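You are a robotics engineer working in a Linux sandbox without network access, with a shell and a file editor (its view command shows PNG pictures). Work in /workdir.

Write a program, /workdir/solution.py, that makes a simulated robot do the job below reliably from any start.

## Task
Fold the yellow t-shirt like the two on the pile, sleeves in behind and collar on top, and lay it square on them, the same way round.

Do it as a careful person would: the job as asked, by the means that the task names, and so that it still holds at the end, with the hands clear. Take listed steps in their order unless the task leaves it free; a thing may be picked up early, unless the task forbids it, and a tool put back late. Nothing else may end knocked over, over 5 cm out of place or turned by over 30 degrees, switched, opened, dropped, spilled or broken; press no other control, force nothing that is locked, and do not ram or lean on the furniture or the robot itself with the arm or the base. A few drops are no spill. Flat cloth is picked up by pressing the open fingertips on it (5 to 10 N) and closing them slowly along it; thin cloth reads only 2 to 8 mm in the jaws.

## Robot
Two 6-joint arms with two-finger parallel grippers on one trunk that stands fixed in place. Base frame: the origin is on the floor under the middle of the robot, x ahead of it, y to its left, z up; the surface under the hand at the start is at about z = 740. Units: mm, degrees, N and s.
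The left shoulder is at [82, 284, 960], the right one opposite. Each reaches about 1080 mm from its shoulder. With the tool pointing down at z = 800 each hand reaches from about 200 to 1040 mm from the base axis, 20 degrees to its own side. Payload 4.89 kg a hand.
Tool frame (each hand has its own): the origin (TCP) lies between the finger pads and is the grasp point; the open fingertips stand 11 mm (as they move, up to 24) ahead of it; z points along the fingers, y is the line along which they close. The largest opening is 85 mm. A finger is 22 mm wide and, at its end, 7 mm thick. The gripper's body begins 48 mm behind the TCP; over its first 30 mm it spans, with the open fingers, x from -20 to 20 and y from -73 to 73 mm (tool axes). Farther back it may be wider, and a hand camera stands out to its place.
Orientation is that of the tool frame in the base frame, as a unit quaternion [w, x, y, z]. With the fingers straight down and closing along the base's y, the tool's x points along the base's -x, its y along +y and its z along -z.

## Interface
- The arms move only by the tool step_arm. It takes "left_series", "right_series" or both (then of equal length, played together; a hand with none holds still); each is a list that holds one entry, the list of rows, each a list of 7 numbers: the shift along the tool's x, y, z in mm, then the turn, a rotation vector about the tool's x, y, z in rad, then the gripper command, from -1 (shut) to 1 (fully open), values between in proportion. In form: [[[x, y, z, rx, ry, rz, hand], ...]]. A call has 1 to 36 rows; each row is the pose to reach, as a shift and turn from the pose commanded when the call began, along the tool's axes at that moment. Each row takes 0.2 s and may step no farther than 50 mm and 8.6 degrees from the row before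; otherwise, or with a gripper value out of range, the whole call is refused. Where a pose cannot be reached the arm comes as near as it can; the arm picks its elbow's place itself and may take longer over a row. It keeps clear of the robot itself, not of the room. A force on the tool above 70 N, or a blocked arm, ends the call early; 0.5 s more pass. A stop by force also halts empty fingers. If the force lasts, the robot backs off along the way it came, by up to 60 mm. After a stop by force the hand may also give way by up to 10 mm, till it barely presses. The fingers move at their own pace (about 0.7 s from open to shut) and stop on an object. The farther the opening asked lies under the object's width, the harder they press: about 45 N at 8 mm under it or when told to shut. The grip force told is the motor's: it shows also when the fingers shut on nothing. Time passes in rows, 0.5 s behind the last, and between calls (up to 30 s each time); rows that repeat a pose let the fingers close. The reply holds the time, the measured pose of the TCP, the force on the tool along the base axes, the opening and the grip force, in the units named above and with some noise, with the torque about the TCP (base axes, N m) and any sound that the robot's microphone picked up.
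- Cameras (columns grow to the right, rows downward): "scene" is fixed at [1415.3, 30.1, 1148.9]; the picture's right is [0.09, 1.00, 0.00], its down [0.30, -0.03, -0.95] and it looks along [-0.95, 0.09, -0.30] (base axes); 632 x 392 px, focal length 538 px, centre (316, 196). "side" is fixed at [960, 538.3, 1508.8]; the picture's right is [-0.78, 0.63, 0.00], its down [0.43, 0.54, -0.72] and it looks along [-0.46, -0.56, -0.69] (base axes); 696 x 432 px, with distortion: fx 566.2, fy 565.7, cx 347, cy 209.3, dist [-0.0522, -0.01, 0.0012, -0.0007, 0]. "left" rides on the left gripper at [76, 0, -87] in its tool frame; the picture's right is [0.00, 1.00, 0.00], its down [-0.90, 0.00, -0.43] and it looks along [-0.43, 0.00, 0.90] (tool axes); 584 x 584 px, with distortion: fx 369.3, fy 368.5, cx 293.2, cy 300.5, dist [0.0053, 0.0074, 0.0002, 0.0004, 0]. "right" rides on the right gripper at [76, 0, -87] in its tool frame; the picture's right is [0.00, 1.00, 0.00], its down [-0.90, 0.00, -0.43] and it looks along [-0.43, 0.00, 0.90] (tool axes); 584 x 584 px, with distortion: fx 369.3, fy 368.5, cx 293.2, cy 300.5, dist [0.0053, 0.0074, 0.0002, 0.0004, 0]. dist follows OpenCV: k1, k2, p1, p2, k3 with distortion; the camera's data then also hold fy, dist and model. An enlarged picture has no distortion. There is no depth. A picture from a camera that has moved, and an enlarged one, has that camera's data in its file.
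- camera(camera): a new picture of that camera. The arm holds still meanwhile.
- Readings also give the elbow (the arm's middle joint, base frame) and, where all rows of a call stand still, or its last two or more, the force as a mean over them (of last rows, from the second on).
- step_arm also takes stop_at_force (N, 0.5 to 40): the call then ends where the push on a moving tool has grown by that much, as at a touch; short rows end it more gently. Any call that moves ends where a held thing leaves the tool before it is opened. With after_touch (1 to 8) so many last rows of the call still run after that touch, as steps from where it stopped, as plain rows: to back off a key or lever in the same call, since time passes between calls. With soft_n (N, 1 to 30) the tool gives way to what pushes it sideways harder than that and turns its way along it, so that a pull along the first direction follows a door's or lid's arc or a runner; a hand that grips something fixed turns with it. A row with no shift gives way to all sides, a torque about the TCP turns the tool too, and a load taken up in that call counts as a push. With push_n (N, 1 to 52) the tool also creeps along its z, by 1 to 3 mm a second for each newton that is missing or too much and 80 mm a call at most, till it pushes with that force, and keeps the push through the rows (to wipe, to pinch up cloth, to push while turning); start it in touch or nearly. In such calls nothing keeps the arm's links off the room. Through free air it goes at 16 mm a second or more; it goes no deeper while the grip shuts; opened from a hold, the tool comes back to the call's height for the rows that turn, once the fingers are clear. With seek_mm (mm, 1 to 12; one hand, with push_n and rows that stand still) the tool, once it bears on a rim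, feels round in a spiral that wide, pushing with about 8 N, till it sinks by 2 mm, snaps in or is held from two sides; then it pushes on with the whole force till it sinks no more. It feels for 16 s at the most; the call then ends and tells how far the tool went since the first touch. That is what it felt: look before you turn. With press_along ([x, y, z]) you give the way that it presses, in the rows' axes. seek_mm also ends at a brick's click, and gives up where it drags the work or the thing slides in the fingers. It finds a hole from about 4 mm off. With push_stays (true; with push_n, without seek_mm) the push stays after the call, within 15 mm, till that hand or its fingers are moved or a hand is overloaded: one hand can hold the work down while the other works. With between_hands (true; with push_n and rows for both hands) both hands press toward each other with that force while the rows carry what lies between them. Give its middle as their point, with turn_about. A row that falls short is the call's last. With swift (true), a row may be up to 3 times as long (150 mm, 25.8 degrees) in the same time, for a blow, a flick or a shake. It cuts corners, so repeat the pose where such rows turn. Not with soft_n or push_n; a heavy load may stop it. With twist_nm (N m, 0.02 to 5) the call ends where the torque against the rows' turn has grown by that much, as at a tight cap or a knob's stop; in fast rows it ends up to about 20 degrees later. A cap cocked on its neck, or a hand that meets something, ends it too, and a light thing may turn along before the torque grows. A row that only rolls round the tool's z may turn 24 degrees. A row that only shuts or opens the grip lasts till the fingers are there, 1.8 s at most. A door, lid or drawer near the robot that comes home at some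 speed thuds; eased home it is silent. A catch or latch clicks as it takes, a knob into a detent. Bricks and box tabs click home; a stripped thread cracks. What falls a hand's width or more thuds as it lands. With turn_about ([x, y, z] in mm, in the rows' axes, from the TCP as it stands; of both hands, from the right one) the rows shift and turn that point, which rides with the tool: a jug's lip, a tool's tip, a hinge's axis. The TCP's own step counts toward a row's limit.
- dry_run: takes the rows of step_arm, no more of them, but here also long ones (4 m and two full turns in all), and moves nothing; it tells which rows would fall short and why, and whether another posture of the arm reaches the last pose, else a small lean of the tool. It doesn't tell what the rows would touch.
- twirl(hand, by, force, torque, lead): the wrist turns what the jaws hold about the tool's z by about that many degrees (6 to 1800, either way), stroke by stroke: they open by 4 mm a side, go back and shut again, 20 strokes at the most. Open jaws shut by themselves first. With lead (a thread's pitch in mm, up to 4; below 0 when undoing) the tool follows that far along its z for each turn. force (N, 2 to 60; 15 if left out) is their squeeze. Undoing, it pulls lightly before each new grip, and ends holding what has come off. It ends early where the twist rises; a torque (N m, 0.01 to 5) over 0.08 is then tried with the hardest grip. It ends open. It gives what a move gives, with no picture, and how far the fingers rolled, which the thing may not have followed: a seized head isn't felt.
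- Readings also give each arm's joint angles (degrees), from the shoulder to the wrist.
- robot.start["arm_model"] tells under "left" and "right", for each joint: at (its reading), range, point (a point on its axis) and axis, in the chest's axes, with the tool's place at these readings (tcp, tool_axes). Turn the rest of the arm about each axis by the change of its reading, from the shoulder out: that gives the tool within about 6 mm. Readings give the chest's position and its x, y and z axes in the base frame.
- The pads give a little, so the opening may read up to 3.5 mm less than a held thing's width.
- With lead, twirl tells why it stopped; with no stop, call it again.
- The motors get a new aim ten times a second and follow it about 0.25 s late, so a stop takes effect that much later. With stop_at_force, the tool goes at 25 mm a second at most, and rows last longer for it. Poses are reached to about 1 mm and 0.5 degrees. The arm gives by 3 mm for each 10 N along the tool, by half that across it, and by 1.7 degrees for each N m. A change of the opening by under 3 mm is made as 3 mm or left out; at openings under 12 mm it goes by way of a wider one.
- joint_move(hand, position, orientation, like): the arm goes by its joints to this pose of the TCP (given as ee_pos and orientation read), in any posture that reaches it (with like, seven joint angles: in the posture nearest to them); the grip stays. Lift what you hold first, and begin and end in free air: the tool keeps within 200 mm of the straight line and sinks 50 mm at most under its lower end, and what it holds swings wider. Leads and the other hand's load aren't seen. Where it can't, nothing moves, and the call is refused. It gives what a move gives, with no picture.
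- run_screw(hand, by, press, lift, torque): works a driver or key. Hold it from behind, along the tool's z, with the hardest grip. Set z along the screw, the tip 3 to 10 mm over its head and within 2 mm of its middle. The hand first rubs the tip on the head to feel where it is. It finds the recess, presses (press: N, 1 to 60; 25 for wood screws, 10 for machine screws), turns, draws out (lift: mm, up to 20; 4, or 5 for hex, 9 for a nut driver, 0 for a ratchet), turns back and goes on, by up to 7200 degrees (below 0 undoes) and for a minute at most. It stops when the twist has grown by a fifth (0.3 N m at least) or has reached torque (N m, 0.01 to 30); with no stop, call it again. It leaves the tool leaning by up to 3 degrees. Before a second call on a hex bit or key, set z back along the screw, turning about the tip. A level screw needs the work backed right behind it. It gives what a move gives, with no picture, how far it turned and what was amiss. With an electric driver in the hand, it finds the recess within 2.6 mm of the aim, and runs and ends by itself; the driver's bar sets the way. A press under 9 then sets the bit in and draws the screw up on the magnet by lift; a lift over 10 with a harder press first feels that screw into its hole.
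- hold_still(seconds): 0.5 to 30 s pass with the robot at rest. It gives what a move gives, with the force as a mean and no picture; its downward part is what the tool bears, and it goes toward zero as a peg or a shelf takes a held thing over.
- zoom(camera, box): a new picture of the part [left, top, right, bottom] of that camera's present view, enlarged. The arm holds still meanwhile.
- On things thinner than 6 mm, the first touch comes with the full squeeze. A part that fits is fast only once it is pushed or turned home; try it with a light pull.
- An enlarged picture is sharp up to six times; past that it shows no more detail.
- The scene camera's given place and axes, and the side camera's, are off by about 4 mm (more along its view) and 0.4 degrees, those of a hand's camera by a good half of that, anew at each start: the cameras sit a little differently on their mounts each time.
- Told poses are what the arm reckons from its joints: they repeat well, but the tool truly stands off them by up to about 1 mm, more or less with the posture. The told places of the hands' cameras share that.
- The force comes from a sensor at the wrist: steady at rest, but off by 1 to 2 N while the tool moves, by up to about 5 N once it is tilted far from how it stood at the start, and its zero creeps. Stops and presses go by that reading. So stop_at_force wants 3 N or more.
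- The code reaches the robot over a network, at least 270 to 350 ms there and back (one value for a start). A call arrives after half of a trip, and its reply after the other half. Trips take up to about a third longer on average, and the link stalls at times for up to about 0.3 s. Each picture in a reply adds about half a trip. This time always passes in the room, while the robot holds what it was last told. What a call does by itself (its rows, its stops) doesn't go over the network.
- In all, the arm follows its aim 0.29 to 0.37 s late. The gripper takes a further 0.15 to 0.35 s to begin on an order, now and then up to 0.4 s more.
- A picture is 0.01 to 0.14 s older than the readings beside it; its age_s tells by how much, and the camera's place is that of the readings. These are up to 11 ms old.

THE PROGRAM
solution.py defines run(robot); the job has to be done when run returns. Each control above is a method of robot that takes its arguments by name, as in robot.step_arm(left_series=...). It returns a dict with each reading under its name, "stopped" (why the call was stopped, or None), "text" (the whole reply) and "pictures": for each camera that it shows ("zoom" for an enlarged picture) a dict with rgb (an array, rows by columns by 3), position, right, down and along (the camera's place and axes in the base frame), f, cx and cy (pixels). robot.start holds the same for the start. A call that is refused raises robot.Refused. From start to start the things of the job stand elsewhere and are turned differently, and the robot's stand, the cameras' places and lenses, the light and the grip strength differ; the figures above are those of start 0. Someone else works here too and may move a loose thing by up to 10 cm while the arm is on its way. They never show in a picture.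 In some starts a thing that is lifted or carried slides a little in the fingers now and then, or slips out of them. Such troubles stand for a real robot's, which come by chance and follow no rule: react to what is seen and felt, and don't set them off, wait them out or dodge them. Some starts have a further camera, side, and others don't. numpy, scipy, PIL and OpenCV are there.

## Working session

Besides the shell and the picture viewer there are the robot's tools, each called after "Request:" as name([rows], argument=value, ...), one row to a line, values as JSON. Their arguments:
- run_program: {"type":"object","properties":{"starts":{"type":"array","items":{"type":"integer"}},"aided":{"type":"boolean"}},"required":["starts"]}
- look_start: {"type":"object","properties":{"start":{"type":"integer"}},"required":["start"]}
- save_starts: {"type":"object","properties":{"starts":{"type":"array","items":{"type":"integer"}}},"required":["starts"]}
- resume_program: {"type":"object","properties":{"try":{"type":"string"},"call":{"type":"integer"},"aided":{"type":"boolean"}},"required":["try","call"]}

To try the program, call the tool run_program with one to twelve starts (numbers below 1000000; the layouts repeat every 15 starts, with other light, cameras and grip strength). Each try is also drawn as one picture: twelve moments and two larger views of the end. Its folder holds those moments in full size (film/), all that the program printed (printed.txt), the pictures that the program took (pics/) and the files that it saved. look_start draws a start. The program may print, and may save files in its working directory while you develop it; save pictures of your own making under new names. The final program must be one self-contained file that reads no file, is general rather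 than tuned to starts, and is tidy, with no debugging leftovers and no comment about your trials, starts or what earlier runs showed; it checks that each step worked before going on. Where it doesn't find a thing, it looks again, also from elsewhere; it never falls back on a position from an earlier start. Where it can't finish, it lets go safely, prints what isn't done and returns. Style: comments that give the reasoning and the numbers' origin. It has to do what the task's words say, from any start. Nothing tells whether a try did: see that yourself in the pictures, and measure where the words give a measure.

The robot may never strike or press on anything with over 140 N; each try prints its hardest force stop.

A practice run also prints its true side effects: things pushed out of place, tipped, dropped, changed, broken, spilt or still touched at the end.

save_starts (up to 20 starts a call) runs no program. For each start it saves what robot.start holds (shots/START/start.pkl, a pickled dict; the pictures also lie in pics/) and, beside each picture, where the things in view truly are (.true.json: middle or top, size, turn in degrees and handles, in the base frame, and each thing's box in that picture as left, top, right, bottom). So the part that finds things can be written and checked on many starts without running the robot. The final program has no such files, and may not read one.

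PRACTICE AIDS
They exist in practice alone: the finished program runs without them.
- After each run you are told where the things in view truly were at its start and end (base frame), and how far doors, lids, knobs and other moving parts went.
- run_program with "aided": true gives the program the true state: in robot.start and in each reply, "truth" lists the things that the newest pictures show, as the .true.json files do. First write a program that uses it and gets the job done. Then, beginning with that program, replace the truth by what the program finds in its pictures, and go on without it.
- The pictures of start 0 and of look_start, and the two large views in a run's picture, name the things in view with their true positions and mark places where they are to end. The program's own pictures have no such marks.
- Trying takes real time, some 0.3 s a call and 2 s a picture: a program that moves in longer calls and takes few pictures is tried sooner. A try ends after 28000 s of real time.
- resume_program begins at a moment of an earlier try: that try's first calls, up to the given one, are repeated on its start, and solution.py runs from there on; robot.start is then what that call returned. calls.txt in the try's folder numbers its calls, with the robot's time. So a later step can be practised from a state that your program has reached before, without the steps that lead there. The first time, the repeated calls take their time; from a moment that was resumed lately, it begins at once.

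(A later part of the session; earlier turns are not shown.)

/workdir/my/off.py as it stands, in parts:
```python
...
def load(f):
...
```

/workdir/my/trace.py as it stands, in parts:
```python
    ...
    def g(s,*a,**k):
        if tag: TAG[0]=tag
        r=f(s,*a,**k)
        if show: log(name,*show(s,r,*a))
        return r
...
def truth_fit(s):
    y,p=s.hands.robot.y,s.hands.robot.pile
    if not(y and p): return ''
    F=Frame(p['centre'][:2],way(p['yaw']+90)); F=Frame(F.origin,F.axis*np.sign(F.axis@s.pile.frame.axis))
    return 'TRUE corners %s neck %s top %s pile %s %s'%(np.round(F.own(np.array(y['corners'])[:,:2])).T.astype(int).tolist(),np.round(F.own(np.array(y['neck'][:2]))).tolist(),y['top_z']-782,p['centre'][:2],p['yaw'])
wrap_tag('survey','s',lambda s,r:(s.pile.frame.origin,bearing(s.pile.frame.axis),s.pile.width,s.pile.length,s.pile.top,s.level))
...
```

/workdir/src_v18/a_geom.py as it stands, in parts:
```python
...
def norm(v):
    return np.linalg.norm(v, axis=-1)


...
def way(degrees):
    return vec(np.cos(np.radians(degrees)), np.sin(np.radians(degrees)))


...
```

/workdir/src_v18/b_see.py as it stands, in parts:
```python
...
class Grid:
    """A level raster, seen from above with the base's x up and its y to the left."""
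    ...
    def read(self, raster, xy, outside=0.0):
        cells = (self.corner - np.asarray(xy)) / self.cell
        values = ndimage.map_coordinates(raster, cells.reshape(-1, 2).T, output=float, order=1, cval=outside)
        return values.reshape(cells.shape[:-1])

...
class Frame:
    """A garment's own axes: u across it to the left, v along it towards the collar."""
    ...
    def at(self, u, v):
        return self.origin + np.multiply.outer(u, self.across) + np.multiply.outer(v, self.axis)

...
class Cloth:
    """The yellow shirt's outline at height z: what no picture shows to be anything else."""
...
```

View /workdir/my/v.png

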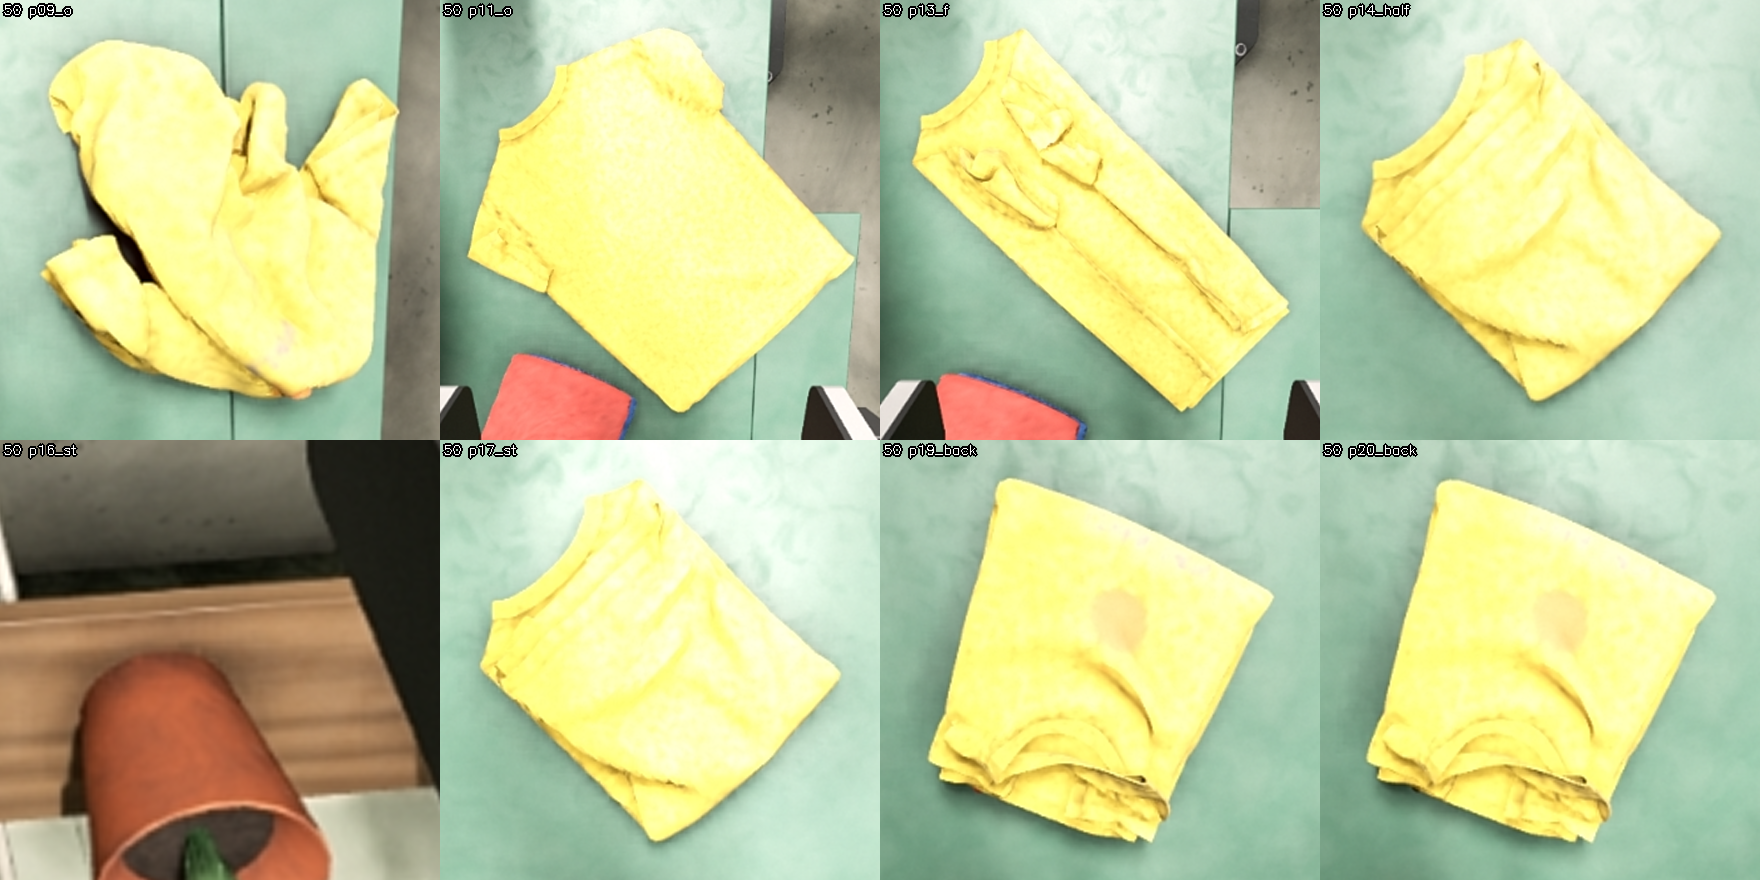

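```bash
cd /workdir; cat my/off.py | head -40; cat > my/d26.py <<'EOF'
exec(open('/workdir/my/off.py').read()); import re,ast
# print detector margins on all final pictures
def score(cloth,xy):
    red, green, blue = np.moveaxis(cloth.rgb,-1,0); g=cloth.grid
    near=(norm(g.xy-xy)<50)&(cloth.depth>25)
    def sr(v):
        s=cv2.GaussianBlur(v,(0,0),6/g.cell); return s,np.array([ndimage.shift(s,34/g.cell*way(a),order=0,mode='nearest') for a in range(0,360,45)])
    s,ss=sr(green/(red+1)); l,ls=sr(red); ok=near&(l>0.9*np.median(ls,0))
    a=np.where(ok,np.sort(ss,0)[1]-s,-1); k=np.unravel_index(a.argmax(),a.shape)
    s2,ss2=sr((red-green)/(np.maximum(red-blue,0)+20)); b=np.where(ok,s2-np.sort(ss2,0)[-2],-1)
    return round(float(a.max()),3),round(float(b.max()),3),cloth.rgb[k].round().tolist(),round(float(norm(g.xy[k]-xy)))
for d in sorted(glob.glob('/workdir/runs/01[5-8]_start*/')):
    last=None;pile=None
    try: L=open(d+'log.txt').read().split('\n')
    except: continue
    for l in L:
        if l.startswith('pic'): last=l.split()[1]
        m=re.match(r'(see_pile|survey) (\[.*?\]) (\S+)',l)
        if m: pile=Frame(ast.literal_eval(m[2]),way(float(m[3])))
        if l.startswith('fault'):
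            c=Cloth(Grid(pile.origin,400,2.0),[load(d+last+'.pkl')[0]],797.)
            print(d[14:-1],'top',score(c,pile.at(0,-33)))
        m=re.match(r'open_out (\[.*?\]) (\S+) (\S+)',l)
        if m:
            F=Frame(ast.literal_eval(m[1]),way(float(m[2]))); c=Cloth(Grid(F.at(0,200),400,2.0),[load(d+last+'.pkl')[0]],745.)
            print(d[14:-1],'   back',score(c,F.at(0,.88*float(m[3]))))
EOF
python my/d26.py 2>&1 | sort -k2,2 -k3,3 | cut -c1-90
```

```text
import pickle,glob,sys,json
exec(open('/workdir/src/a_geom.py').read()); exec(open('/workdir/src/b_see.py').read())
sys.path.insert(0,'/workdir/my'); from montage import mont
ST=pickle.load(open('/workdir/shots/0/start.pkl','rb'))
ARMS={h:Arm(ST['arm_model'][h],np.array(ST['chest position'])) for h in HANDS}
def qR(q): return Rotation.from_quat(np.roll(q,-1)).as_matrix()
def prep(p,r,h=None):
    if h is None: h=min(HANDS,key=lambda h:norm(np.array(r[h+'_ee_pos'])-p['position']))
    o=HANDS[h=='left']
    p['clear']=clear_of_robot(p,np.array(r[h+'_ee_pos']),qR(r[h+'_orientation']),r[h+'_grip_width'],ARMS[o].solve(np.array(r[o+'_ee_pos']),qR(r[o+'_orientation']))[0]); return p
def load(f):
    d=pickle.load(open(f,'rb')); p=d['pic']; p['rgb']=cv2.imdecode(p['rgb'],1)
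    if p.get('clear') is None:
        if 'left_ee_pos' in d.get('read',{}): prep(p,d['read'])
        else:
            L=np.radians(CAMERA_LEAN); y=p['right']; z=np.cos(L)*p['along']-np.sin(L)*p['down']; z=unit(z); x=np.cross(y,z); R=np.stack([x,y,z],1)
            p['clear']=clear_of_robot(p,p['position']-R@CAMERA,R,85,{})
    elif p['clear'].ndim==1: p['clear']=cv2.imdecode(p['clear'],0)
    return p,d.get('truth'),d
def px(g,xy): return tuple(int(round(v)) for v in ((g.corner-xy)/g.cell)[::-1])
def bgr(rgb): return np.ascontiguousarray(np.clip(rgb,0,255).astype(np.uint8)[:,:,::-1])
def text(im,s,y=14): cv2.putText(im,s,(3,y),0,.45,(0,0,0),3); cv2.putText(im,s,(3,y),0,.45,(255,255,255),1)
017_start34    back (-0.0, -0.001, [215.0, 204.0, 92.0], 49)
016_start25    back (-0.001, 0.002, [249.0, 231.0, 140.0], 50)
017_start39    back (-0.001, -0.001, [255.0, 255.0, 151.0], 49)
016_start23    back (-0.002, -0.001, [250.0, 237.0, 120.0], 10)
016_start24    back (-0.003, -0.005, [243.0, 234.0, 112.0], 49)
017_start30    back (0.0, 0.001, [254.0, 253.0, 164.0], 33)
017_start30    back (0.0, 0.001, [254.0, 254.0, 159.0], 31)
017_start38    back (0.0, 0.001, [255.0, 254.0, 137.0], 23)
017_start41    back (0.0, 0.001, [255.0, 254.0, 172.0], 29)
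017_start41    back (0.0, 0.001, [255.0, 255.0, 171.0], 32)
018_start50    back (0.0, 0.001, [255.0, 255.0, 181.0], 40)
016_start15    back (0.001, 0.002, [254.0, 254.0, 165.0], 47)
016_start18    back (0.001, 0.002, [210.0, 204.0, 89.0], 47)
016_start20    back (0.001, 0.002, [250.0, 249.0, 158.0], 49)
016_start29    back (0.001, 0.002, [253.0, 245.0, 138.0], 50)
018_start44    back (0.001, 0.003, [255.0, 255.0, 152.0], 34)
018_start49    back (0.001, 0.002, [254.0, 242.0, 111.0], 44)
016_start19    back (0.002, 0.003, [235.0, 213.0, 96.0], 44)
018_start52    back (0.003, 0.006, [241.0, 234.0, 111.0], 49)
016_start26    back (0.004, 0.006, [254.0, 242.0, 107.0], 5)
017_start33    back (0.004, 0.007, [253.0, 232.0, 102.0], 41)
017_start16    back (0.005, 0.006, [149.0, 128.0, 43.0], 33)
018_start28    back (0.005, 0.007, [255.0, 246.0, 126.0], 44)
018_start57    back (0.005, 0.006, [222.0, 205.0, 86.0], 7)
017_start42    back (0.006, 0.008, [236.0, 217.0, 85.0], 13)
016_start22    back (0.007, 0.01, [246.0, 234.0, 115.0], 4)
017_start42    back (0.007, 0.008, [236.0, 215.0, 83.0], 11)
016_start28    back (0.008, 0.01, [246.0, 232.0, 118.0], 11)
017_start28    back (0.008, 0.01, [244.0, 232.0, 117.0], 8)
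018_start61    back (0.008, 0.005, [160.0, 126.0, 39.0], 30)
017_start32    back (0.01, 0.013, [255.0, 240.0, 109.0], 43)
016_start17    back (0.022, 0.031, [255.0, 239.0, 105.0], 18)
018_start50 top (0.056, 0.126, [254.0, 234.0, 153.0], 28)
016_start20 top (0.112, 0.206, [245.0, 209.0, 132.0], 12)
017_start32 top (0.122, 0.205, [254.0, 214.0, 122.0], 8)
016_start15 top (0.141, 0.219, [255.0, 211.0, 119.0], 17)
017_start38 top (0.149, 0.227, [255.0, 210.0, 109.0], 14)
016_start25 top (0.15, 0.21, [244.0, 173.0, 89.0], 13)
017_start28 top (0.154, 0.234, [255.0, 210.0, 107.0], 8)
017_start30 top (0.168, 0.249, [253.0, 190.0, 88.0], 13)
018_start44 top (0.176, 0.251, [255.0, 199.0, 94.0], 13)
016_start23 top (0.192, 0.255, [248.0, 184.0, 92.0], 10)
016_start28 top (0.196, 0.291, [255.0, 204.0, 104.0], 24)
016_start29 top (0.21, 0.286, [255.0, 195.0, 87.0], 32)
016_start22 top (0.225, 0.304, [254.0, 180.0, 81.0], 18)
017_start41 top (0.225, 0.283, [246.0, 168.0, 77.0], 6)
016_start17 top (0.24, 0.277, [254.0, 152.0, 63.0], 15)
017_start39 top (0.244, 0.299, [254.0, 168.0, 69.0], 4)
016_start26 top (0.252, 0.278, [251.0, 155.0, 60.0], 22)
018_start49 top (0.254, 0.288, [255.0, 161.0, 67.0], 3)
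016_start19 top (0.258, 0.282, [253.0, 143.0, 61.0], 21)
017_start33 top (0.258, 0.274, [235.0, 136.0, 52.0], 4)
017_start34 top (0.262, 0.29, [215.0, 128.0, 49.0], 21)
018_start57 top (0.271, 0.306, [238.0, 140.0, 56.0], 15)
016_start24 top (0.301, 0.328, [234.0, 128.0, 52.0], 15)
016_start18 top (0.302, 0.345, [226.0, 137.0, 57.0], 22)
017_start16 top (0.337, 0.353, [248.0, 125.0, 48.0], 33)
```

```bash
cd /workdir; for d in runs/01[678]_start*; do grep -H "^fault" $d/log.txt | sed 's/runs.//; s/.log.txt:fault//; s/np.float64//g; s/TRUE corners//' | cut -c1-200; done; cat my/res.py | head -30
```

```text
016_start15 ((0.4868088306939868), 'it is not square') [-87.0, 99.9, -106.7, 114.7] -4.9 183.0 219.0  [[-88, -105], [-83, 87], [84, 100], [97, -101]] neck [9.0, 95.0] top 35.0 pile [839.0, -186.0] -93
016_start17 ((1.6685714285714286), 'it is creased') [-101.9, 99.9, -112.0, 99.8] 1.6 193.0 211.3  [[94, -104], [-100, -101], [-82, 98], [101, 84]] neck [-24.0, 74.0] top 43.0 pile [740.0, -361.0] -90.
016_start18 ((0.8569608291212176), "its edges are off the pile's") [-97.2, 96.2, -124.2, 92.8] 26.5 190.5 216.9  [[68, -127], [-115, -127], [-106, 81], [73, 69]] neck [-19.0, 72.0] top 32.0 pile [881.
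016_start19 ((0.6616399963884289), "its edges are off the pile's") [-91.0, 107.4, -122.3, 96.9] -0.4 189.0 216.0  [[-113, -129], [-125, 53], [43, 80], [82, -112]] neck [-38.0, 67.0] top 38.0 pile [837
016_start20 ((0.5377313898162959), 'it is not square') [-88.0, 106.3, -110.3, 117.4] -15.8 186.0 224.5  [[-82, -100], [-83, 103], [88, 104], [106, -87]] neck [-2.0, 101.0] top 47.0 pile [786.0, -248.0
016_start22 ((1.8457142857142856), 'it is creased') [-100.3, 92.3, -98.1, 120.6] 13.6 187.0 216.8  [[81, -100], [-97, -92], [-70, 125], [86, 106]] neck [1.0, 41.0] top 57.0 pile [784.0, 62.0] -79.0
016_start23 ((0.9), 'its fold is crooked') [-106.1, 103.7, -107.9, 112.7] -16.8 201.5 217.6  [[-115, -69], [-112, 82], [78, 112], [93, -91]] neck [6.0, 103.0] top 40.0 pile [800.0, -485.0] -107.0
016_start24 ((0.5488367928204668), 'it is not square') [-98.0, 103.4, -113.1, 113.6] 25.2 196.0 223.3  [[87, -107], [-110, -117], [-116, 67], [78, 82]] neck [-8.0, 87.0] top 35.0 pile [907.0, -487.0] 
016_start25 ((0.5703588358796173), "its edges are off the pile's") [-89.7, 101.6, -105.5, 126.8] -7.0 181.5 227.1  [[-83, -101], [-88, 90], [88, 106], [100, -93]] neck [12.0, 102.0] top 32.0 pile [766
016_start26 ((0.88), 'it is creased') [-94.9, 90.1, -110.7, 107.5] 8.8 176.5 217.4  [[79, -112], [-92, -103], [-78, 100], [94, 89]] neck [-4.0, 76.0] top 43.0 pile [746.0, -256.0] -82.0
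016_start28 ((0.85), 'its fold is crooked') [-96.7, 106.0, -111.0, 104.1] 28.9 191.0 216.2  [[87, -97], [-94, -105], [-79, 101], [107, 93]] neck [-10.0, 79.0] top 38.0 pile [749.0, 60.0] -64.0
016_start29 ((0.45714285714285713), 'it is creased') [-99.6, 96.8, -117.0, 106.7] 19.0 192.5 220.9  [[89, -108], [-95, -114], [-86, 91], [83, 93]] neck [2.0, 71.0] top 37.0 pile [777.0, -283.0] -72.0
017_start16 ((4.0156957174573416), "its edges are off the pile's") [-120.2, 128.2, -214.3, 94.1] 2.1 182.0 297.0  [[95, -149], [-106, -204], [-130, 60], [47, 77]] neck [-61.0, 86.0] top 30.0 pile [776
017_start28 ((0.7948023732618339), "its edges are off the pile's") [-113.7, 87.8, -117.3, 118.0] 32.2 187.0 229.4  [[78, -115], [-111, -102], [-73, 99], [81, 92]] neck [7.0, 99.0] top 40.0 pile [749.0
017_start30 ((0.542544217607227), 'it is not square') [-99.1, 97.4, -108.2, 121.9] -4.2 182.5 227.6  [[-92, -104], [-100, 75], [87, 108], [94, -103]] neck [0.0, 101.0] top 37.0 pile [839.0, -186.0] -9
017_start32 ((0.4971036993777594), 'it is not square') [-98.5, 100.7, -115.3, 114.1] -3.0 196.0 226.0  [[-97, -118], [-97, 82], [80, 89], [90, -107]] neck [-11.0, 94.0] top 35.0 pile [748.0, -360.0] -
017_start33 ((0.6499428239660137), 'it is not square') [-103.7, 98.1, -117.3, 115.8] 20.5 191.0 232.6  [[89, -101], [-108, -113], [-97, 92], [75, 101]] neck [-12.0, 98.0] top 36.0 pile [880.0, -485.0]
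017_start34 ((3.84764983573079), 'it is not the size of the others') [-112.9, 95.2, -197.9, 125.2] -6.2 183.0 313.6  [[-93, -219], [-105, 97], [73, 96], [78, -153]] neck [-26.0, 110.0] top 23.0 pile [
017_start38 ((0.8278785430488966), 'it lies askew') [-101.6, 105.7, -118.9, 115.5] -25.0 189.5 225.5  [[-84, -115], [-88, 97], [74, 110], [91, -102]] neck [4.0, 94.0] top 34.0 pile [802.0, -480.0] -10
017_start39 ((0.4088068138400261), 'it is not square') [-93.8, 101.2, -119.6, 112.3] 12.3 191.5 230.1  [[84, -119], [-106, -116], [-101, 96], [67, 97]] neck [-7.0, 101.0] top 34.0 pile [899.0, -497.0]
017_start41 ((0.3231773582695757), 'it is not the size of the others') [-94.5, 95.8, -111.3, 108.5] 10.5 186.0 219.9  [[90, -113], [-97, -102], [-89, 93], [94, 83]] neck [6.0, 94.0] top 37.0 pile [746
018_start44 ((0.5593983599204273), "its edges are off the pile's") [-93.0, 93.1, -120.8, 99.6] 17.6 182.0 220.6  [[92, -116], [-94, -113], [-83, 86], [84, 87]] neck [1.0, 83.0] top 33.0 pile [777.0, -
018_start49 ((0.7839846464720844), 'it is not square') [-93.6, 107.4, -108.4, 125.6] 1.8 189.0 235.4  [[-108, -102], [-99, 90], [72, 94], [93, -95]] neck [-23.0, 96.0] top 38.0 pile [835.0, -518.0] -8
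018_start50 (inf, 'its front is not on top') [-98.1, 98.4, -110.8, 101.1] -21.1 186.5 213.8  [[-97, -104], [-88, 89], [90, 89], [92, -108]] neck [6.0, 47.0] top 52.0 pile [778.0, -250.0] -113.0
018_start57 ((0.5209529609029511), "its edges are off the pile's") [-98.2, 100.5, -119.0, 100.3] -29.1 190.0 218.1  [[-99, -106], [-95, 82], [89, 84], [88, -107]] neck [-10.0, 94.0] top 38.0 pile [799

# ======================= resume helpers
def resumed(robot,level,pile_at,top,shirt_at,limit=2000):
    r=robot.hold_still(seconds=0.5); st=dict(r); st['arm_model']=MODEL; st.setdefault('chest position',[-0.2,0.1,960.1])
    spy=Spy(robot,limit); spy.start=st; spy.t=r['t']; job=Job(spy); job.level=level; job.shirt_at=np.array(shirt_at,float); job.pile_at=np.array(pile_at,float)
    job.coarse = Grid(vec(600, -100), vec(460, 900), 20.0)
    job.low = {hand: job.lean_needed(hand, TABLE + 10) for hand in HANDS}; job.main='right'
    return spy,job
SH=[0]; CAMS={}
def shot(spy,p,half,tag,cam='scene'):
    if cam not in CAMS: CAMS[cam]=spy.r.camera(camera=cam)['pictures'][cam]
    c=CAMS[cam]; x,y=project(c,np.array(p,float)); h=half*c['f']/((p-c['position'])@c['along']); H,W=c['rgb'].shape[:2]
    box=[int(np.clip(x-h,0,W-40)),int(np.clip(y-.6*h,0,H-30)),int(np.clip(x+h,40,W)),int(np.clip(y+.6*h,30,H))]
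    try: z=spy.r.zoom(camera=cam,box=box)['pictures']['zoom']['rgb']
    except Exception as e: log('zoom',e); return
    SH[0]+=1; cv2.imwrite(f'z{SH[0]:02d}_{tag}.jpg',z[:,:,::-1])
def peek(job,tag,height=470,hands=None):
    TAG[0]=tag; p=job.hands.look(lift(job.shirt_at,job.level),height,hands=hands or job.by_reach(job.shirt_at))
    return Cloth(Grid(job.shirt_at,400,2.),[p],job.level+8)
```

```bash
cd /workdir; rm -f my/v.png; python my/d17.py 018 44,49,57,50 1.2 4; for s in 44 49 57; do grep "^stack\|^fold_hem\|^flaws\|^hem c" runs/018_start$s/log.txt; done
```

```text
hem corners [[78.0, -1.0], [-81.0, -5.0]] 438.7
fold_hem [431.3, -181.3] -138.5 185.0 232.6 ((0.2, 7), 15)
stack (1, 7)
flaws [0.27, 0.56, 0.23, 0.1, 0.1, 0.43, 0.0]
hem corners [[82.0, -4.0], [-83.0, 2.0]] 443.7
fold_hem [536.3, -404.1] -142.3 195.5 244.3 ((0.2, 7), 50)
stack (1, 7)
flaws [0.4, 0.47, 0.41, 0.08, 0.45, 0.78, 0.5]
hem corners [[80.0, -5.0], [-82.0, -9.0]] 433.0
fold_hem [481.4, -297.3] -139.2 185.5 235.9 ((0.2, 7), 50)
stack (1, 7)
flaws [0.43, 0.52, 0.34, 0.15, 0.1, 0.42, 0.27]
```

View /workdir/my/v.png

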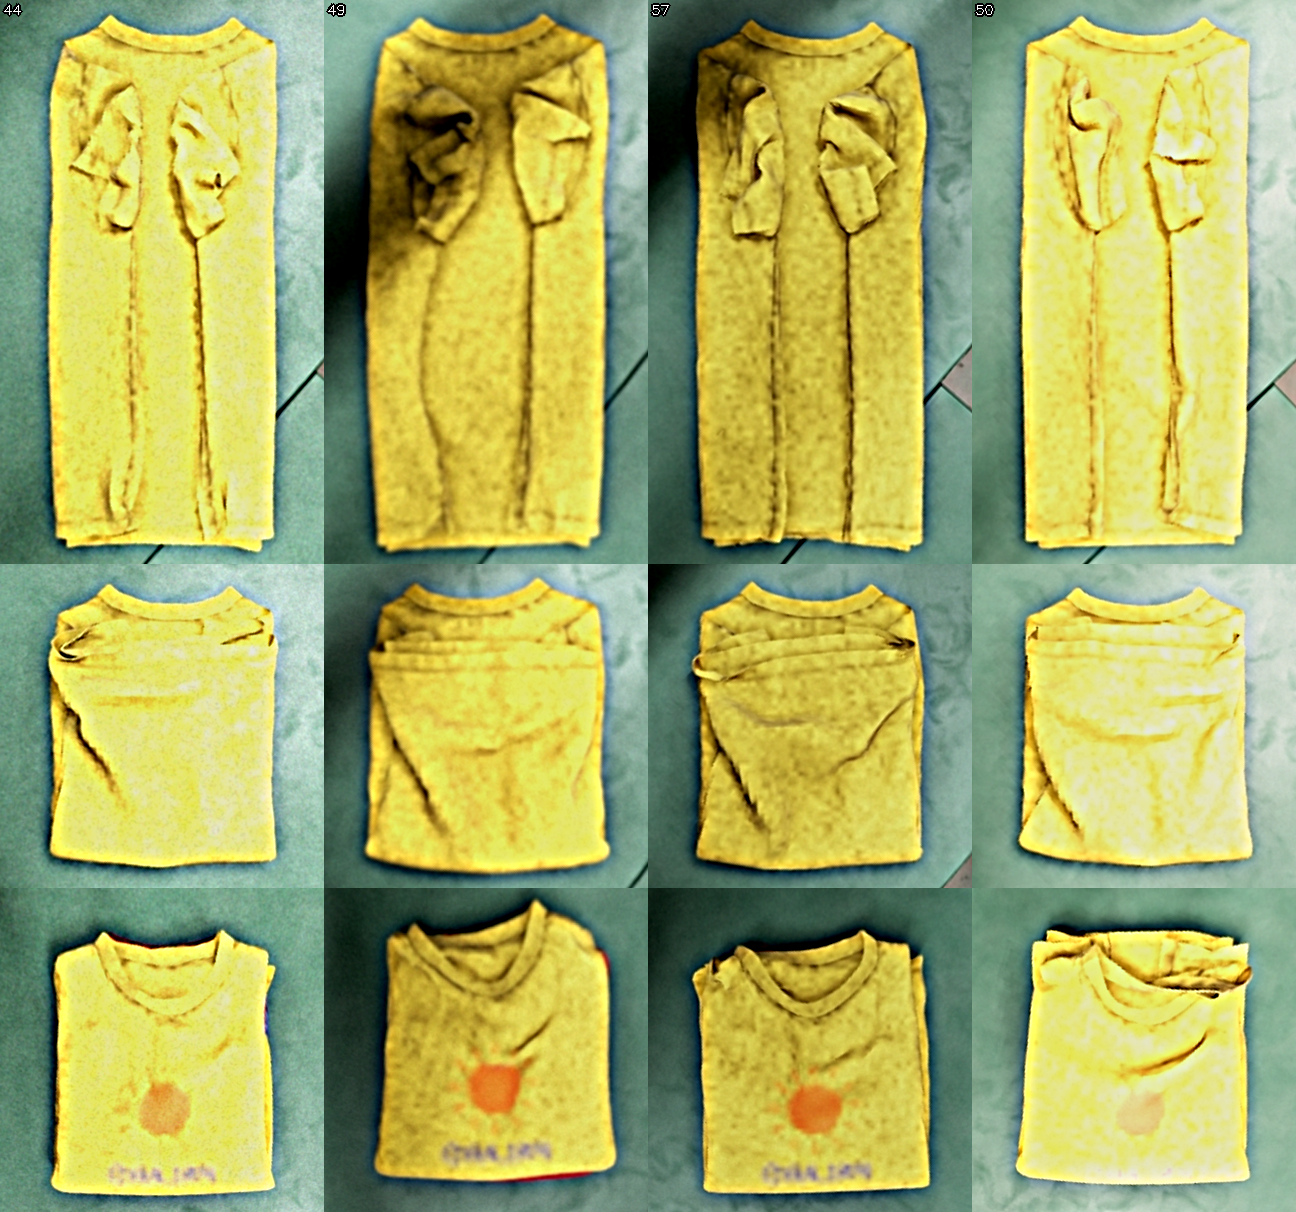

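```bash
cd /workdir; cat my/d21.py | head -30; for s in 46 61 15 19 22; do echo "== $s"; grep -v "^pull\|^t=\|^pic\|^see_pile\|^start" runs/018_start$s/log.txt | sed 's/np.float64//g' | cut -c1-130 | head -60; done
```

```text
"""neatness figures of end pictures"""
exec(open('/workdir/my/off.py').read()); import re,ast
ims=[]
for d in sum([sorted(glob.glob(f'/workdir/runs/{r}_start*/')) for r in sys.argv[1].split(',')],[]):
    last=pile=None
    for l in open(d+'log.txt'):
        if l.startswith('pic'): last=l.split()[1]
        m=re.match(r'(see_pile|survey) (\[.*?\]) (\S+)',l)
        if m: pile=Frame(ast.literal_eval(m[2]),way(float(m[3])))
        if l.startswith('fault'):
            p,t,D=load(d+last+'.pkl'); c=Cloth(Grid(pile.origin,160,1.0),[p],797.)
            if not c.found: continue
            f,w,L=c.oblong(pile.axis); u,v=pile.own(c.edge); ou,ov=f.own(c.edge)
            us=np.linspace(-.4,.4,9)*w; foot=np.array([c.run(f.at(x,0),-f.axis) for x in us])
            fill=c.area/(np.ptp(ou)*np.ptp(ov))
            light=c.rgb[...,0]; light=np.log(cv2.GaussianBlur(light,(0,0),1.5)+1)
            lines=cv2.morphologyEx(light,cv2.MORPH_BLACKHAT,disc(9))
            U,V=f.own(c.grid.xy); neck=np.hypot(U/62,(V-L/2)/72)<1; zone=(c.depth>12)&~neck&(V>-L/2+38)
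            print(d.split('/')[-2],'size',np.round([np.ptp(u)-189,np.ptp(v)-229]),'edge',round(max(abs(u.max()-94.5),abs(u.min()+94.5),abs(v.max()-114.5),abs(v.min()+114.5))),'skew',round(wrap(bearing(f.axis)-bearing(pile.axis)),1),'out',round(abs(ou).max()-w/2),'foot',np.ptp(foot),'fill',round(fill,2),'lines',[int((lines[zone]>x).sum()) for x in(.05,.1,.15)],'top',t and t['top_z']-782)
            uu,vv=np.meshgrid(np.arange(125,-125,-1.4),np.arange(135,-135,-1.4)); xy=f.origin+uu[...,None]*f.across+vv[...,None]*f.axis
            a=np.dstack([c.grid.read(c.rgb[...,k],xy) for k in range(3)]); b=c.grid.read(lines*np.where(zone,1,.3)*c.mask,xy)*1500
            im=np.vstack([bgr(a),bgr(np.dstack([b]*3))]); text(im,d.split('/')[-2].replace('_start',' ')); ims.append(im)
cols=10; ims+=[ims[0]*0]*(-len(ims)%cols); cv2.imwrite('/workdir/my/v.png',np.vstack([np.hstack(ims[i:i+cols]) for i in range(0,len(ims),cols)]))
== 46
survey [774.0, -672.5] 17.2 178.8 218.5 779.3 738.3
plan_lay 20 [774.0, -672.5] ([620.0, -580.0], -10, (0, 0))
is_flat False 1.4 307.6 100.9 286.0
face_up None -3.0
plan_lay 20 [774.0, -672.5] None
plan_lay 20 [812.8, -796.8] None
plan_lay 10 [774.2, -672.6] None
plan_lay 10 [811.0, -796.5] None
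plan_lay 0 [773.9, -671.9] None
plan_lay 0 [809.3, -796.7] None
plan_lay 20 [773.4, -671.8] None
plan_lay 10 [773.4, -671.8] None
plan_lay 0 [773.4, -671.8] None
plan_lay 20 [773.4, -671.8] None
plan_lay 10 [773.4, -671.8] None
plan_lay 0 [773.4, -671.8] None
plan_lay 20 [773.4, -671.8] None
plan_lay 10 [773.4, -671.8] None
plan_lay 0 [773.4, -671.8] None
plan_lay 20 [773.4, -671.8] ([630.0, -590.0], -10, (0, 0))
plan_lay 20 [773.4, -671.8] None
plan_lay 10 [773.4, -671.8] None
plan_lay 0 [773.4, -671.8] None
plan_lay 20 [773.4, -671.8] None
plan_lay 10 [773.4, -671.8] None
plan_lay 0 [773.4, -671.8] None
plan_lay 20 [773.4, -671.8] None
plan_lay 10 [773.4, -671.8] None
plan_lay 0 [773.4, -671.8] None
drag
plan_lay 20 [772.3, -671.9] None
plan_lay 10 [772.3, -671.9] None
plan_lay 0 [772.3, -671.9] None
plan_lay 20 [772.3, -671.9] ([620.0, -580.0], -10, (0, 0))
plan_lay 20 [772.3, -671.9] None
plan_lay 10 [772.3, -671.9] None
plan_lay 0 [772.3, -671.9] None
plan_lay 20 [772.3, -671.9] ([650.0, -580.0], -10, (0, 0))
plan_lay 20 [772.3, -671.9] None
plan_lay 10 [772.3, -671.9] None
plan_lay 0 [772.3, -671.9] None
plan_lay 20 [772.3, -671.9] ([620.0, -580.0], -10, (0, 0))
is_flat False 2.5 301.5 68.4 223.0
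face_up None -112.5
plan_lay 20 [772.3, -671.9] None
plan_lay 20 [811.7, -796.8] None
plan_lay 20 [736.7, -547.8] None
plan_lay 10 [774.2, -672.3] ([830.0, -370.0], 20, (0, 180))
plan_lay 20 [774.2, -672.3] ([620.0, -580.0], -10, (0, 0))
time up
== 61
survey [773.7, -672.4] 15.9 179.1 216.4 780.1 738.8
plan_lay 20 [773.7, -672.4] ([630.0, -590.0], -10, (0, 0))
plan_lay 20 [773.7, -672.4] None
plan_lay 10 [773.7, -672.4] None
plan_lay 0 [773.7, -672.4] ([630.0, -570.0], -5, (0, 0))
is_flat False 1.3 283.7 108.6 350.0
face_up False 170.4
plan_lay 20 [773.7, -672.4] None
plan_lay 10 [773.7, -672.4] None
plan_lay 0 [773.7, -672.4] None
plan_lay 20 [773.7, -672.4] ([630.0, -590.0], -10, (0, 0))
is_flat False 1.4 295.5 102.6 316.0
face_up None -13.4
plan_lay 20 [773.7, -672.4] ([810.0, -370.0], 15, (0, 0))
is_flat False 1.0 310.8 127.3 388.0
face_up False -170.9
plan_lay 20 [773.7, -672.4] ([630.0, -590.0], -10, (0, 0))
is_flat False 0.4 314.7 106.0 307.0
face_up None -13.2
plan_lay 20 [773.7, -672.4] ([810.0, -370.0], 15, (0, 0))
is_flat True 0.5 316.5 141.6 424.0
face_up False -166.2
open_out [823.5, -360.7] -166.2 316.5
fold ['right'] [(0.0)]
fold ['right'] [(0.0)]
fold ['right'] [(0.0)]
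fold ['right'] [(0.0)]
fold ['right'] [(0.0)]
fold ['right'] [(0.0)]
time up
== 15
survey [834.6, -183.2] -2.7 179.7 216.4 781.1 739.3
plan_lay 20 [834.6, -183.2] ([340.0, -200.0], 190, (0, 0))
is_flat False 0.7 315.8 96.3 265.0
face_up None -173.1
plan_lay 20 [834.6, -183.2] ([680.0, 100.0], 50, (0, 0))
is_flat True 0.4 320.3 140.7 422.0
face_up False -129.0
face_up False -129.0
plan_lay 20 [834.6, -183.2] ([340.0, -200.0], 190, (0, 0))
plan_lay 20 [834.6, -183.2] ([340.0, -200.0], 190, (0, 0))
plan_lay 20 [834.6, -183.2] ([340.0, -200.0], 190, (180, 0))
MISHAP stopped in row 23 (right hand): the force on the tool passed its limit at 70 N (the readings are from after the stop); the 
MISHAP a pinch missed the cloth
is_flat False 2.5 253.4 75.6 269.0
face_up None -143.8
plan_lay 20 [834.6, -183.2] ([680.0, 100.0], 50, (0, 0))
is_flat False 1.2 307.5 102.5 299.0
face_up None -135.0
plan_lay 20 [834.6, -183.2] ([680.0, 100.0], 50, (0, 0))
is_flat False 1.4 281.8 104.3 324.0
face_up False -49.7
plan_lay 20 [834.6, -183.2] None
plan_lay 20 [828.3, -312.9] ([690.0, 0.0], 30, (0, 0))
push right [-7.0, -130.0] [[16.0, -0.0], [16.0, -0.0], [16.0, -0.0]]
plan_lay 20 [829.9, -311.1] ([690.0, 0.0], 30, (0, 0))
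is_flat False 0.8 282.7 134.4 420.0
face_up True -151.5
plan_lay 20 [829.9, -311.1] ([690.0, 0.0], 30, (0, 0))
time up
== 19
survey [823.3, -523.5] 3.2 179.0 216.7 780.9 739.6
plan_lay 20 [823.3, -523.5] ([330.0, -410.0], 180, (0, 180))
is_flat False 1.4 310.9 96.2 274.0
face_up None -179.6
plan_lay 20 [823.3, -523.5] ([730.0, -230.0], 40, (0, 0))
is_flat True 0.8 310.4 137.1 412.0
face_up False -140.1
face_up False -140.1
plan_lay 20 [823.3, -523.5] None
plan_lay 20 [829.1, -653.2] None
plan_lay 20 [835.7, -783.0] None
plan_lay 10 [822.5, -523.4] None
plan_lay 10 [831.9, -653.5] None
plan_lay 10 [840.6, -783.2] None
plan_lay 0 [823.1, -523.8] None
plan_lay 0 [829.1, -652.6] None
plan_lay 0 [835.2, -782.5] None
plan_lay 20 [823.1, -522.7] None
plan_lay 10 [823.1, -522.7] None
plan_lay 0 [823.1, -522.7] ([310.0, -340.0], 160, (0, 0))
is_flat True 0.8 313.2 145.4 417.0
face_up True -21.9
face_up True -21.9
plan_lay 20 [823.1, -522.7] ([330.0, -410.0], 180, (0, 180))
is_flat False 0.4 315.6 103.8 296.0
face_up None 177.1
plan_lay 20 [823.1, -522.7] ([730.0, -230.0], 40, (0, 0))
is_flat True 0.7 318.9 136.9 414.0
face_up False -140.4
face_up False -140.4
plan_lay 20 [823.1, -522.7] None
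plan_lay 20 [830.4, -653.1] None
plan_lay 20 [837.6, -782.9] None
plan_lay 10 [823.1, -523.4] None
plan_lay 10 [832.7, -653.7] None
plan_lay 10 [841.9, -783.4] None
plan_lay 0 [823.5, -524.1] None
plan_lay 0 [828.1, -652.6] None
plan_lay 0 [833.6, -782.5] None
plan_lay 20 [822.5, -522.7] None
plan_lay 10 [822.5, -522.7] None
plan_lay 0 [822.5, -522.7] ([310.0, -340.0], 160, (0, 0))
is_flat True 1.1 316.8 138.2 412.0
face_up True -22.8
face_up True -22.8
plan_lay 20 [822.5, -522.7] ([330.0, -410.0], 180, (0, 180))
plan_lay 20 [822.5, -522.7] ([330.0, -410.0], 180, (0, 180))
is_flat False 0.7 313.1 101.1 294.0
face_up None 179.2
plan_lay 20 [822.5, -522.7] ([730.0, -230.0], 40, (0, 0))
time up
== 22
survey [783.0, 59.8] 12.2 175.9 216.1 781.0 739.5
plan_lay 20 [783.0, 59.8] ([300.0, -10.0], 180, (0, 0))
is_flat False 1.5 308.9 82.2 234.0
face_up None -174.8
plan_lay 20 [783.0, 59.8] ([610.0, -240.0], -45, (0, 0))
is_flat True 0.7 321.4 144.6 425.0
face_up False 138.5
face_up False 138.5
plan_lay 20 [783.0, 59.8] None
plan_lay 20 [808.1, -66.9] None
plan_lay 20 [757.3, 188.1] None
plan_lay 20 [833.5, -194.4] None
plan_lay 20 [731.9, 315.6] None
plan_lay 20 [858.8, -321.9] None
plan_lay 10 [782.7, 60.6] None
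plan_lay 10 [809.7, -67.2] None
plan_lay 10 [756.1, 187.3] None
plan_lay 10 [836.5, -194.4] None
plan_lay 10 [729.4, 314.5] None
plan_lay 10 [863.3, -321.6] None
plan_lay 0 [782.9, 60.0] None
plan_lay 0 [809.6, -66.9] None
plan_lay 0 [756.2, 187.5] None
plan_lay 0 [836.3, -194.2] None
plan_lay 0 [729.6, 314.8] None
plan_lay 0 [863.0, -321.4] None
plan_lay 20 [782.9, 60.3] ([280.0, -180.0], 180, (0, 0))
is_flat True 0.7 318.0 137.1 408.0
face_up True -4.6
face_up True -4.6
plan_lay 20 [782.9, 60.3] ([280.0, -180.0], 180, (0, 0))
is_flat False 0.6 320.5 139.5 424.0
face_up True -5.0
plan_lay 20 [782.9, 60.3] ([280.0, -180.0], 180, (0, 0))
is_flat True 0.5 323.7 144.8 425.0
face_up True 1.0
face_up True 1.0
plan_lay 20 [782.9, 60.3] ([280.0, -180.0], 180, (0, 0))
is_flat True 0.4 325.7 143.4 424.0
face_up True -1.2
face_up True -1.2
plan_lay 20 [782.9, 60.3] ([280.0, -180.0], 180, (0, 0))
is_flat True 0.2 325.7 142.6 420.0
face_up True -0.4
plan_lay 20 [782.9, 60.3] ([300.0, -10.0], 180, (0, 0))
MISHAP stopped in row 1 (left hand): the held thing left the tool; the commanded pose is now the measured one
MISHAP stopped in row 1 (left hand): the held thing left the tool; the commanded pose is now the measured one
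plan_lay 20 [782.9, 60.3] ([300.0, -10.0], 180, (0, 0))
time up
```

```bash
cd /workdir; ls shots/6 shots/6/pics shots/21/pics; python - <<'EOF'
import cv2,glob,numpy as np
ims=[]
for s in (6,21):
    row=[]
    for c in ('scene','side','left','right'):
        f=glob.glob(f'/workdir/shots/{s}/pics/*_{c}.png')
        im=cv2.imread(f[0]) if f else np.zeros((400,400,3),'u1')
        row.append(cv2.resize(im,(int(im.shape[1]*420/im.shape[0]),420)))
    ims.append(np.hstack(row))
W=max(i.shape[1] for i in ims); cv2.imwrite('/workdir/my/v.png',np.vstack([np.pad(i,((0,0),(0,W-i.shape[1]),(0,0))) for i in ims]))
EOF
cat shots/6/pics/*scene.true.json | head -c 2500
```

```text
shots/21/pics:
000_left.json
000_left.png
000_left.true.json
000_right.json
000_right.png
000_right.true.json
000_scene.json
000_scene.png
000_scene.true.json
000_side.json
000_side.png
000_side.true.json

shots/6:
pics
start.pkl

shots/6/pics:
000_left.json
000_left.png
000_left.true.json
000_right.json
000_right.png
000_right.true.json
000_scene.json
000_scene.png
000_scene.true.json
000_side.json
000_side.png
000_side.true.json
{"time_s": 0.0, "things": [{"name": "yellow t-shirt", "centre": [599.0, -295.0, 762.0], "corners": [[721.0, -216.0, 742.0], [553.0, -203.0, 745.0], [499.0, -357.0, 760.0], [680.0, -425.0, 746.0]], "top_z": 809.0, "own_corners": [[636.0, -306.0, 742.0], [650.0, -287.0, 741.0], [600.0, -204.0, 741.0], [691.0, -395.0, 743.0]], "lies_open": 0.27, "neck": [593.0, -345.0, 741.0], "box": [103, 275, 307, 392]}, {"name": "folded red t-shirt", "centre": [560.0, -9.0, 771.0], "size": [189.0, 229.0, 21.0], "yaw": 93.0, "tilt": 0, "foot_top_z": [761.0, 782.0], "box": [359, 318, 554, 392]}, {"name": "folded blue t-shirt", "centre": [548.0, -15.0, 750.0], "size": [189.0, 229.0, 21.0], "yaw":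 91.0, "tilt": 0, "foot_top_z": [738.0, 762.0]}]}
```

View /workdir/my/v.png

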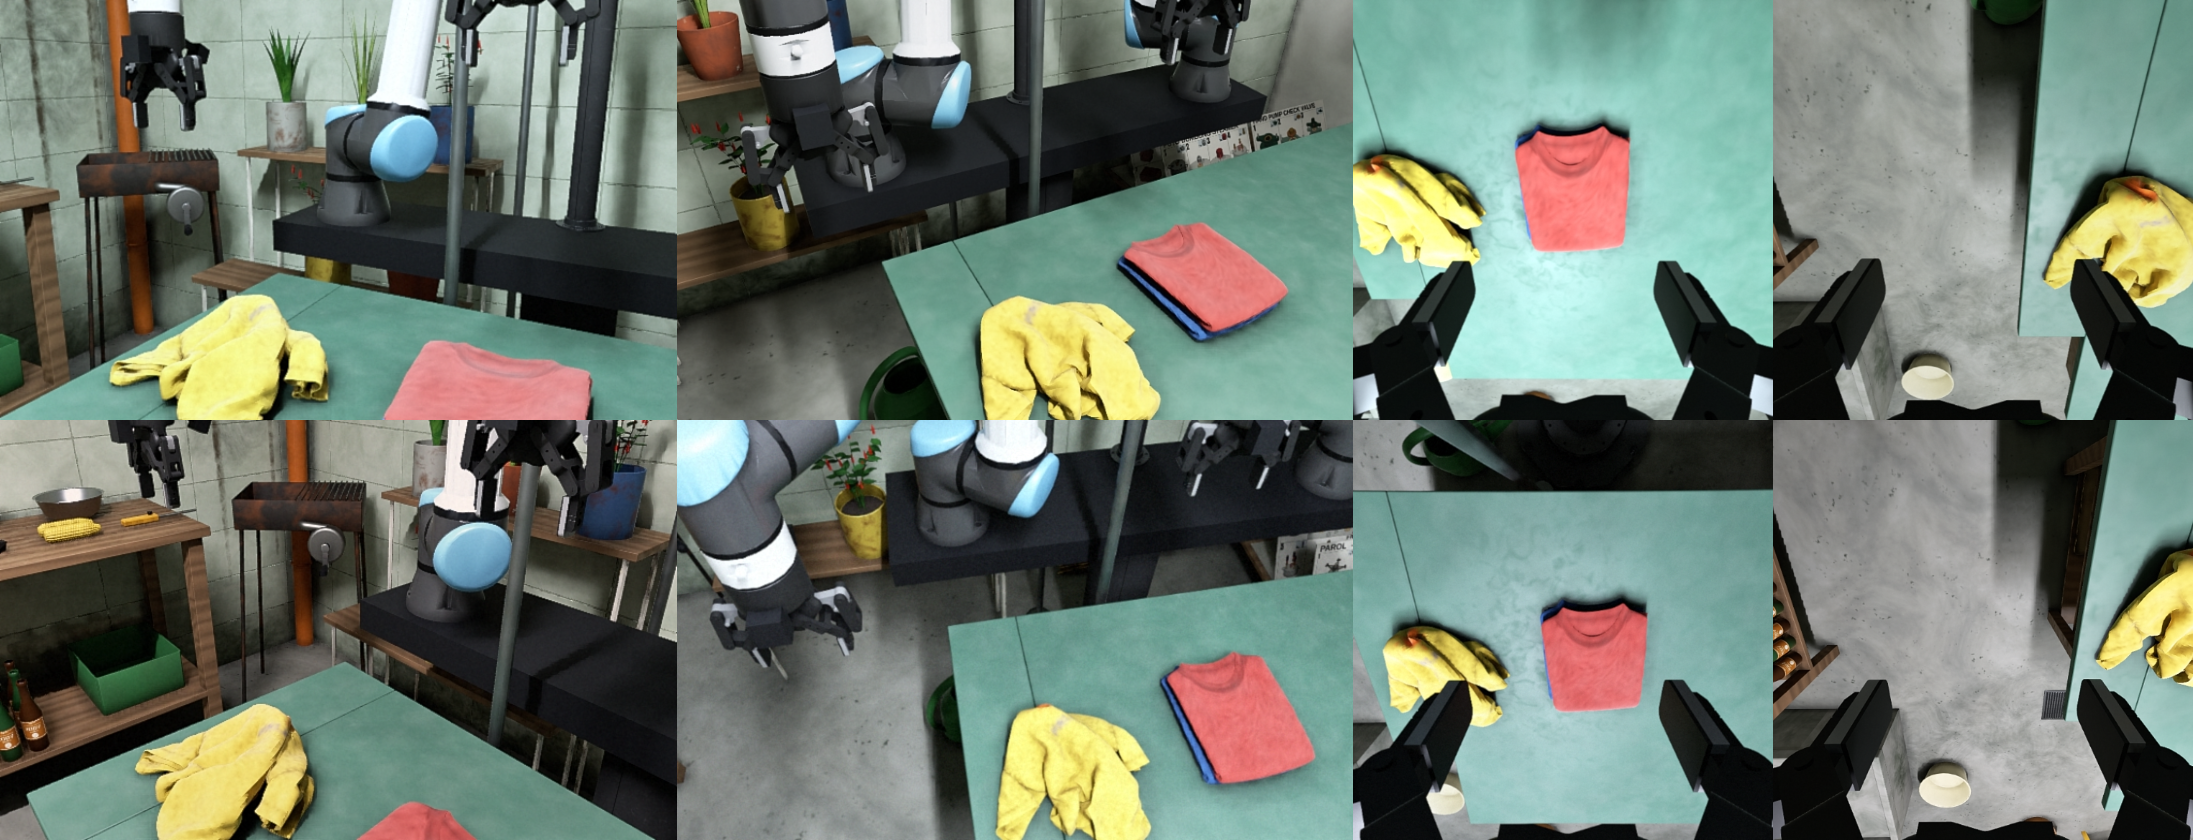

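```bash
cd /workdir; ls -d runs/*_start6 runs/*_start21; for d in runs/*_start6; do echo $d; cat $d/printed.txt | cut -c1-400 | head -8; head -5 $d/calls.txt | cut -c1-300; done; python - <<'EOF'
import pickle,numpy as np
for s in (6,21,0):
    S=pickle.load(open(f'/workdir/shots/{s}/start.pkl','rb'))
    for k in ('left_ee_pos','left_elbow','left_joint angles','right_ee_pos','right_elbow','right_joint angles'): print(s,k,S[k])
    for c,p in S['pictures'].items(): print(c,np.round(p['position']),np.round(p['along'],2))
EOF
```

```text
runs/005_start6
runs/014_start6
runs/015_start6
runs/005_start6
1 1.7 s step_arm
2 4.4 s step_arm
3 4.7 s camera
4 7.8 s step_arm
5 8.1 s camera
runs/014_start6
Not done: the yellow t-shirt is not neatly on the pile; stopped in row 6 (left hand): the arm was blocked; the commanded pose is now the measured one
1 1.9 s step_arm
runs/015_start6
1 3.9 s step_arm
2 5.2 s hold_still
3 5.5 s camera
6 left_ee_pos [473.2, -26.3, 1105.7]
6 left_elbow [140.0, 356.1, 1372.7]
6 left_joint angles [34.5, 13.9, 0.0, 79.8, 93.6, 90.0, 34.5]
6 right_ee_pos [463.0, -531.1, 1018.5]
6 right_elbow [-1.1, -369.9, 1378.0]
6 right_joint angles [-34.1, -10.6, 0.0, 118.0, 107.4, 90.0, -34.1]
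scene [1091.  105. 1088.] [-0.86 -0.47 -0.22]
right [ 387. -531. 1105.] [ 0.43 -0.   -0.9 ]
left [ 398.  -26. 1192.] [ 0.43 -0.   -0.9 ]
side [1012. -566. 1364.] [-0.73  0.36 -0.58]
21 left_ee_pos [382.1, -65.7, 1104.9]
21 left_elbow [111.0, 362.8, 1378.0]
21 left_joint angles [43.1, 10.4, 0.0, 84.1, 94.5, 89.9, 43.1]
21 right_ee_pos [520.1, -617.4, 1051.9]
21 right_elbow [64.9, -414.9, 1385.0]
21 right_joint angles [-38.8, 0.1, 0.0, 103.3, 103.5, 90.0, -38.7]
scene [ 870.  245. 1254.] [-0.57 -0.69 -0.44]
right [ 444. -618. 1138.] [ 0.43 -0.   -0.9 ]
left [ 306.  -65. 1192.] [ 0.43 -0.   -0.9 ]
side [ 906. -440. 1574.] [-0.59  0.1  -0.8 ]
0 left_ee_pos [633.3, 375.9, 1078.1]
0 left_elbow [132.1, 424.0, 1379.1]
0 left_joint angles [-9.1, 9.7, 0.0, 88.9, 98.6, 90.0, -9.1]
0 right_ee_pos [529.7, -184.3, 1041.7]
0 right_elbow [87.0, -406.9, 1383.9]
0 right_joint angles [11.8, 3.9, 0.0, 101.0, 104.9, 90.0, 11.9]
scene [1415.   30. 1149.] [-0.95  0.09 -0.3 ]
right [ 454. -184. 1128.] [ 0.43  0.   -0.9 ]
left [ 558.  376. 1165.] [ 0.43 -0.   -0.9 ]
side [ 960.  538. 1509.] [-0.46 -0.56 -0.69]ls: cannot access 'runs/*_start21': No such file or directory
```

Request:
look_start(start=6)

```text
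t: 0.0
left_ee_pos: [473.2, -26.3, 1105.7]
left_orientation: [0.0, 0.0, 1.0, 0.0]
left_contact_force: [0.0, 0.0, 0.0]
left_wrist_torque: [0.0, 0.0, 0.0]
left_grip_width: 85.1
left_grasp_force: 0.1
left_joint angles: [34.5, 13.9, 0.0, 79.8, 93.6, 90.0, 34.5]
left_elbow: [140.0, 356.1, 1372.7]
right_ee_pos: [463.0, -531.1, 1018.5]
right_orientation: [0.0, 0.0, 1.0, 0.0]
right_contact_force: [0.0, 0.0, 0.0]
right_wrist_torque: [0.0, 0.0, 0.0]
right_grip_width: 85.1
right_grasp_force: 0.1
right_joint angles: [-34.1, -10.6, 0.0, 118.0, 107.4, 90.0, -34.1]
right_elbow: [-1.1, -369.9, 1378.0]
chest position: [0.0, -0.0, 960.0]
chest axes: [[1.0, -0.0002, 0.0], [0.0002, 1.0, 0.0], [0.0, 0.0, 1.0]]
pictures: runs/019_start6/pics/000_scene.png, runs/019_start6/pics/000_right.png, runs/019_start6/pics/000_left.png, runs/019_start6/pics/000_side.png
```

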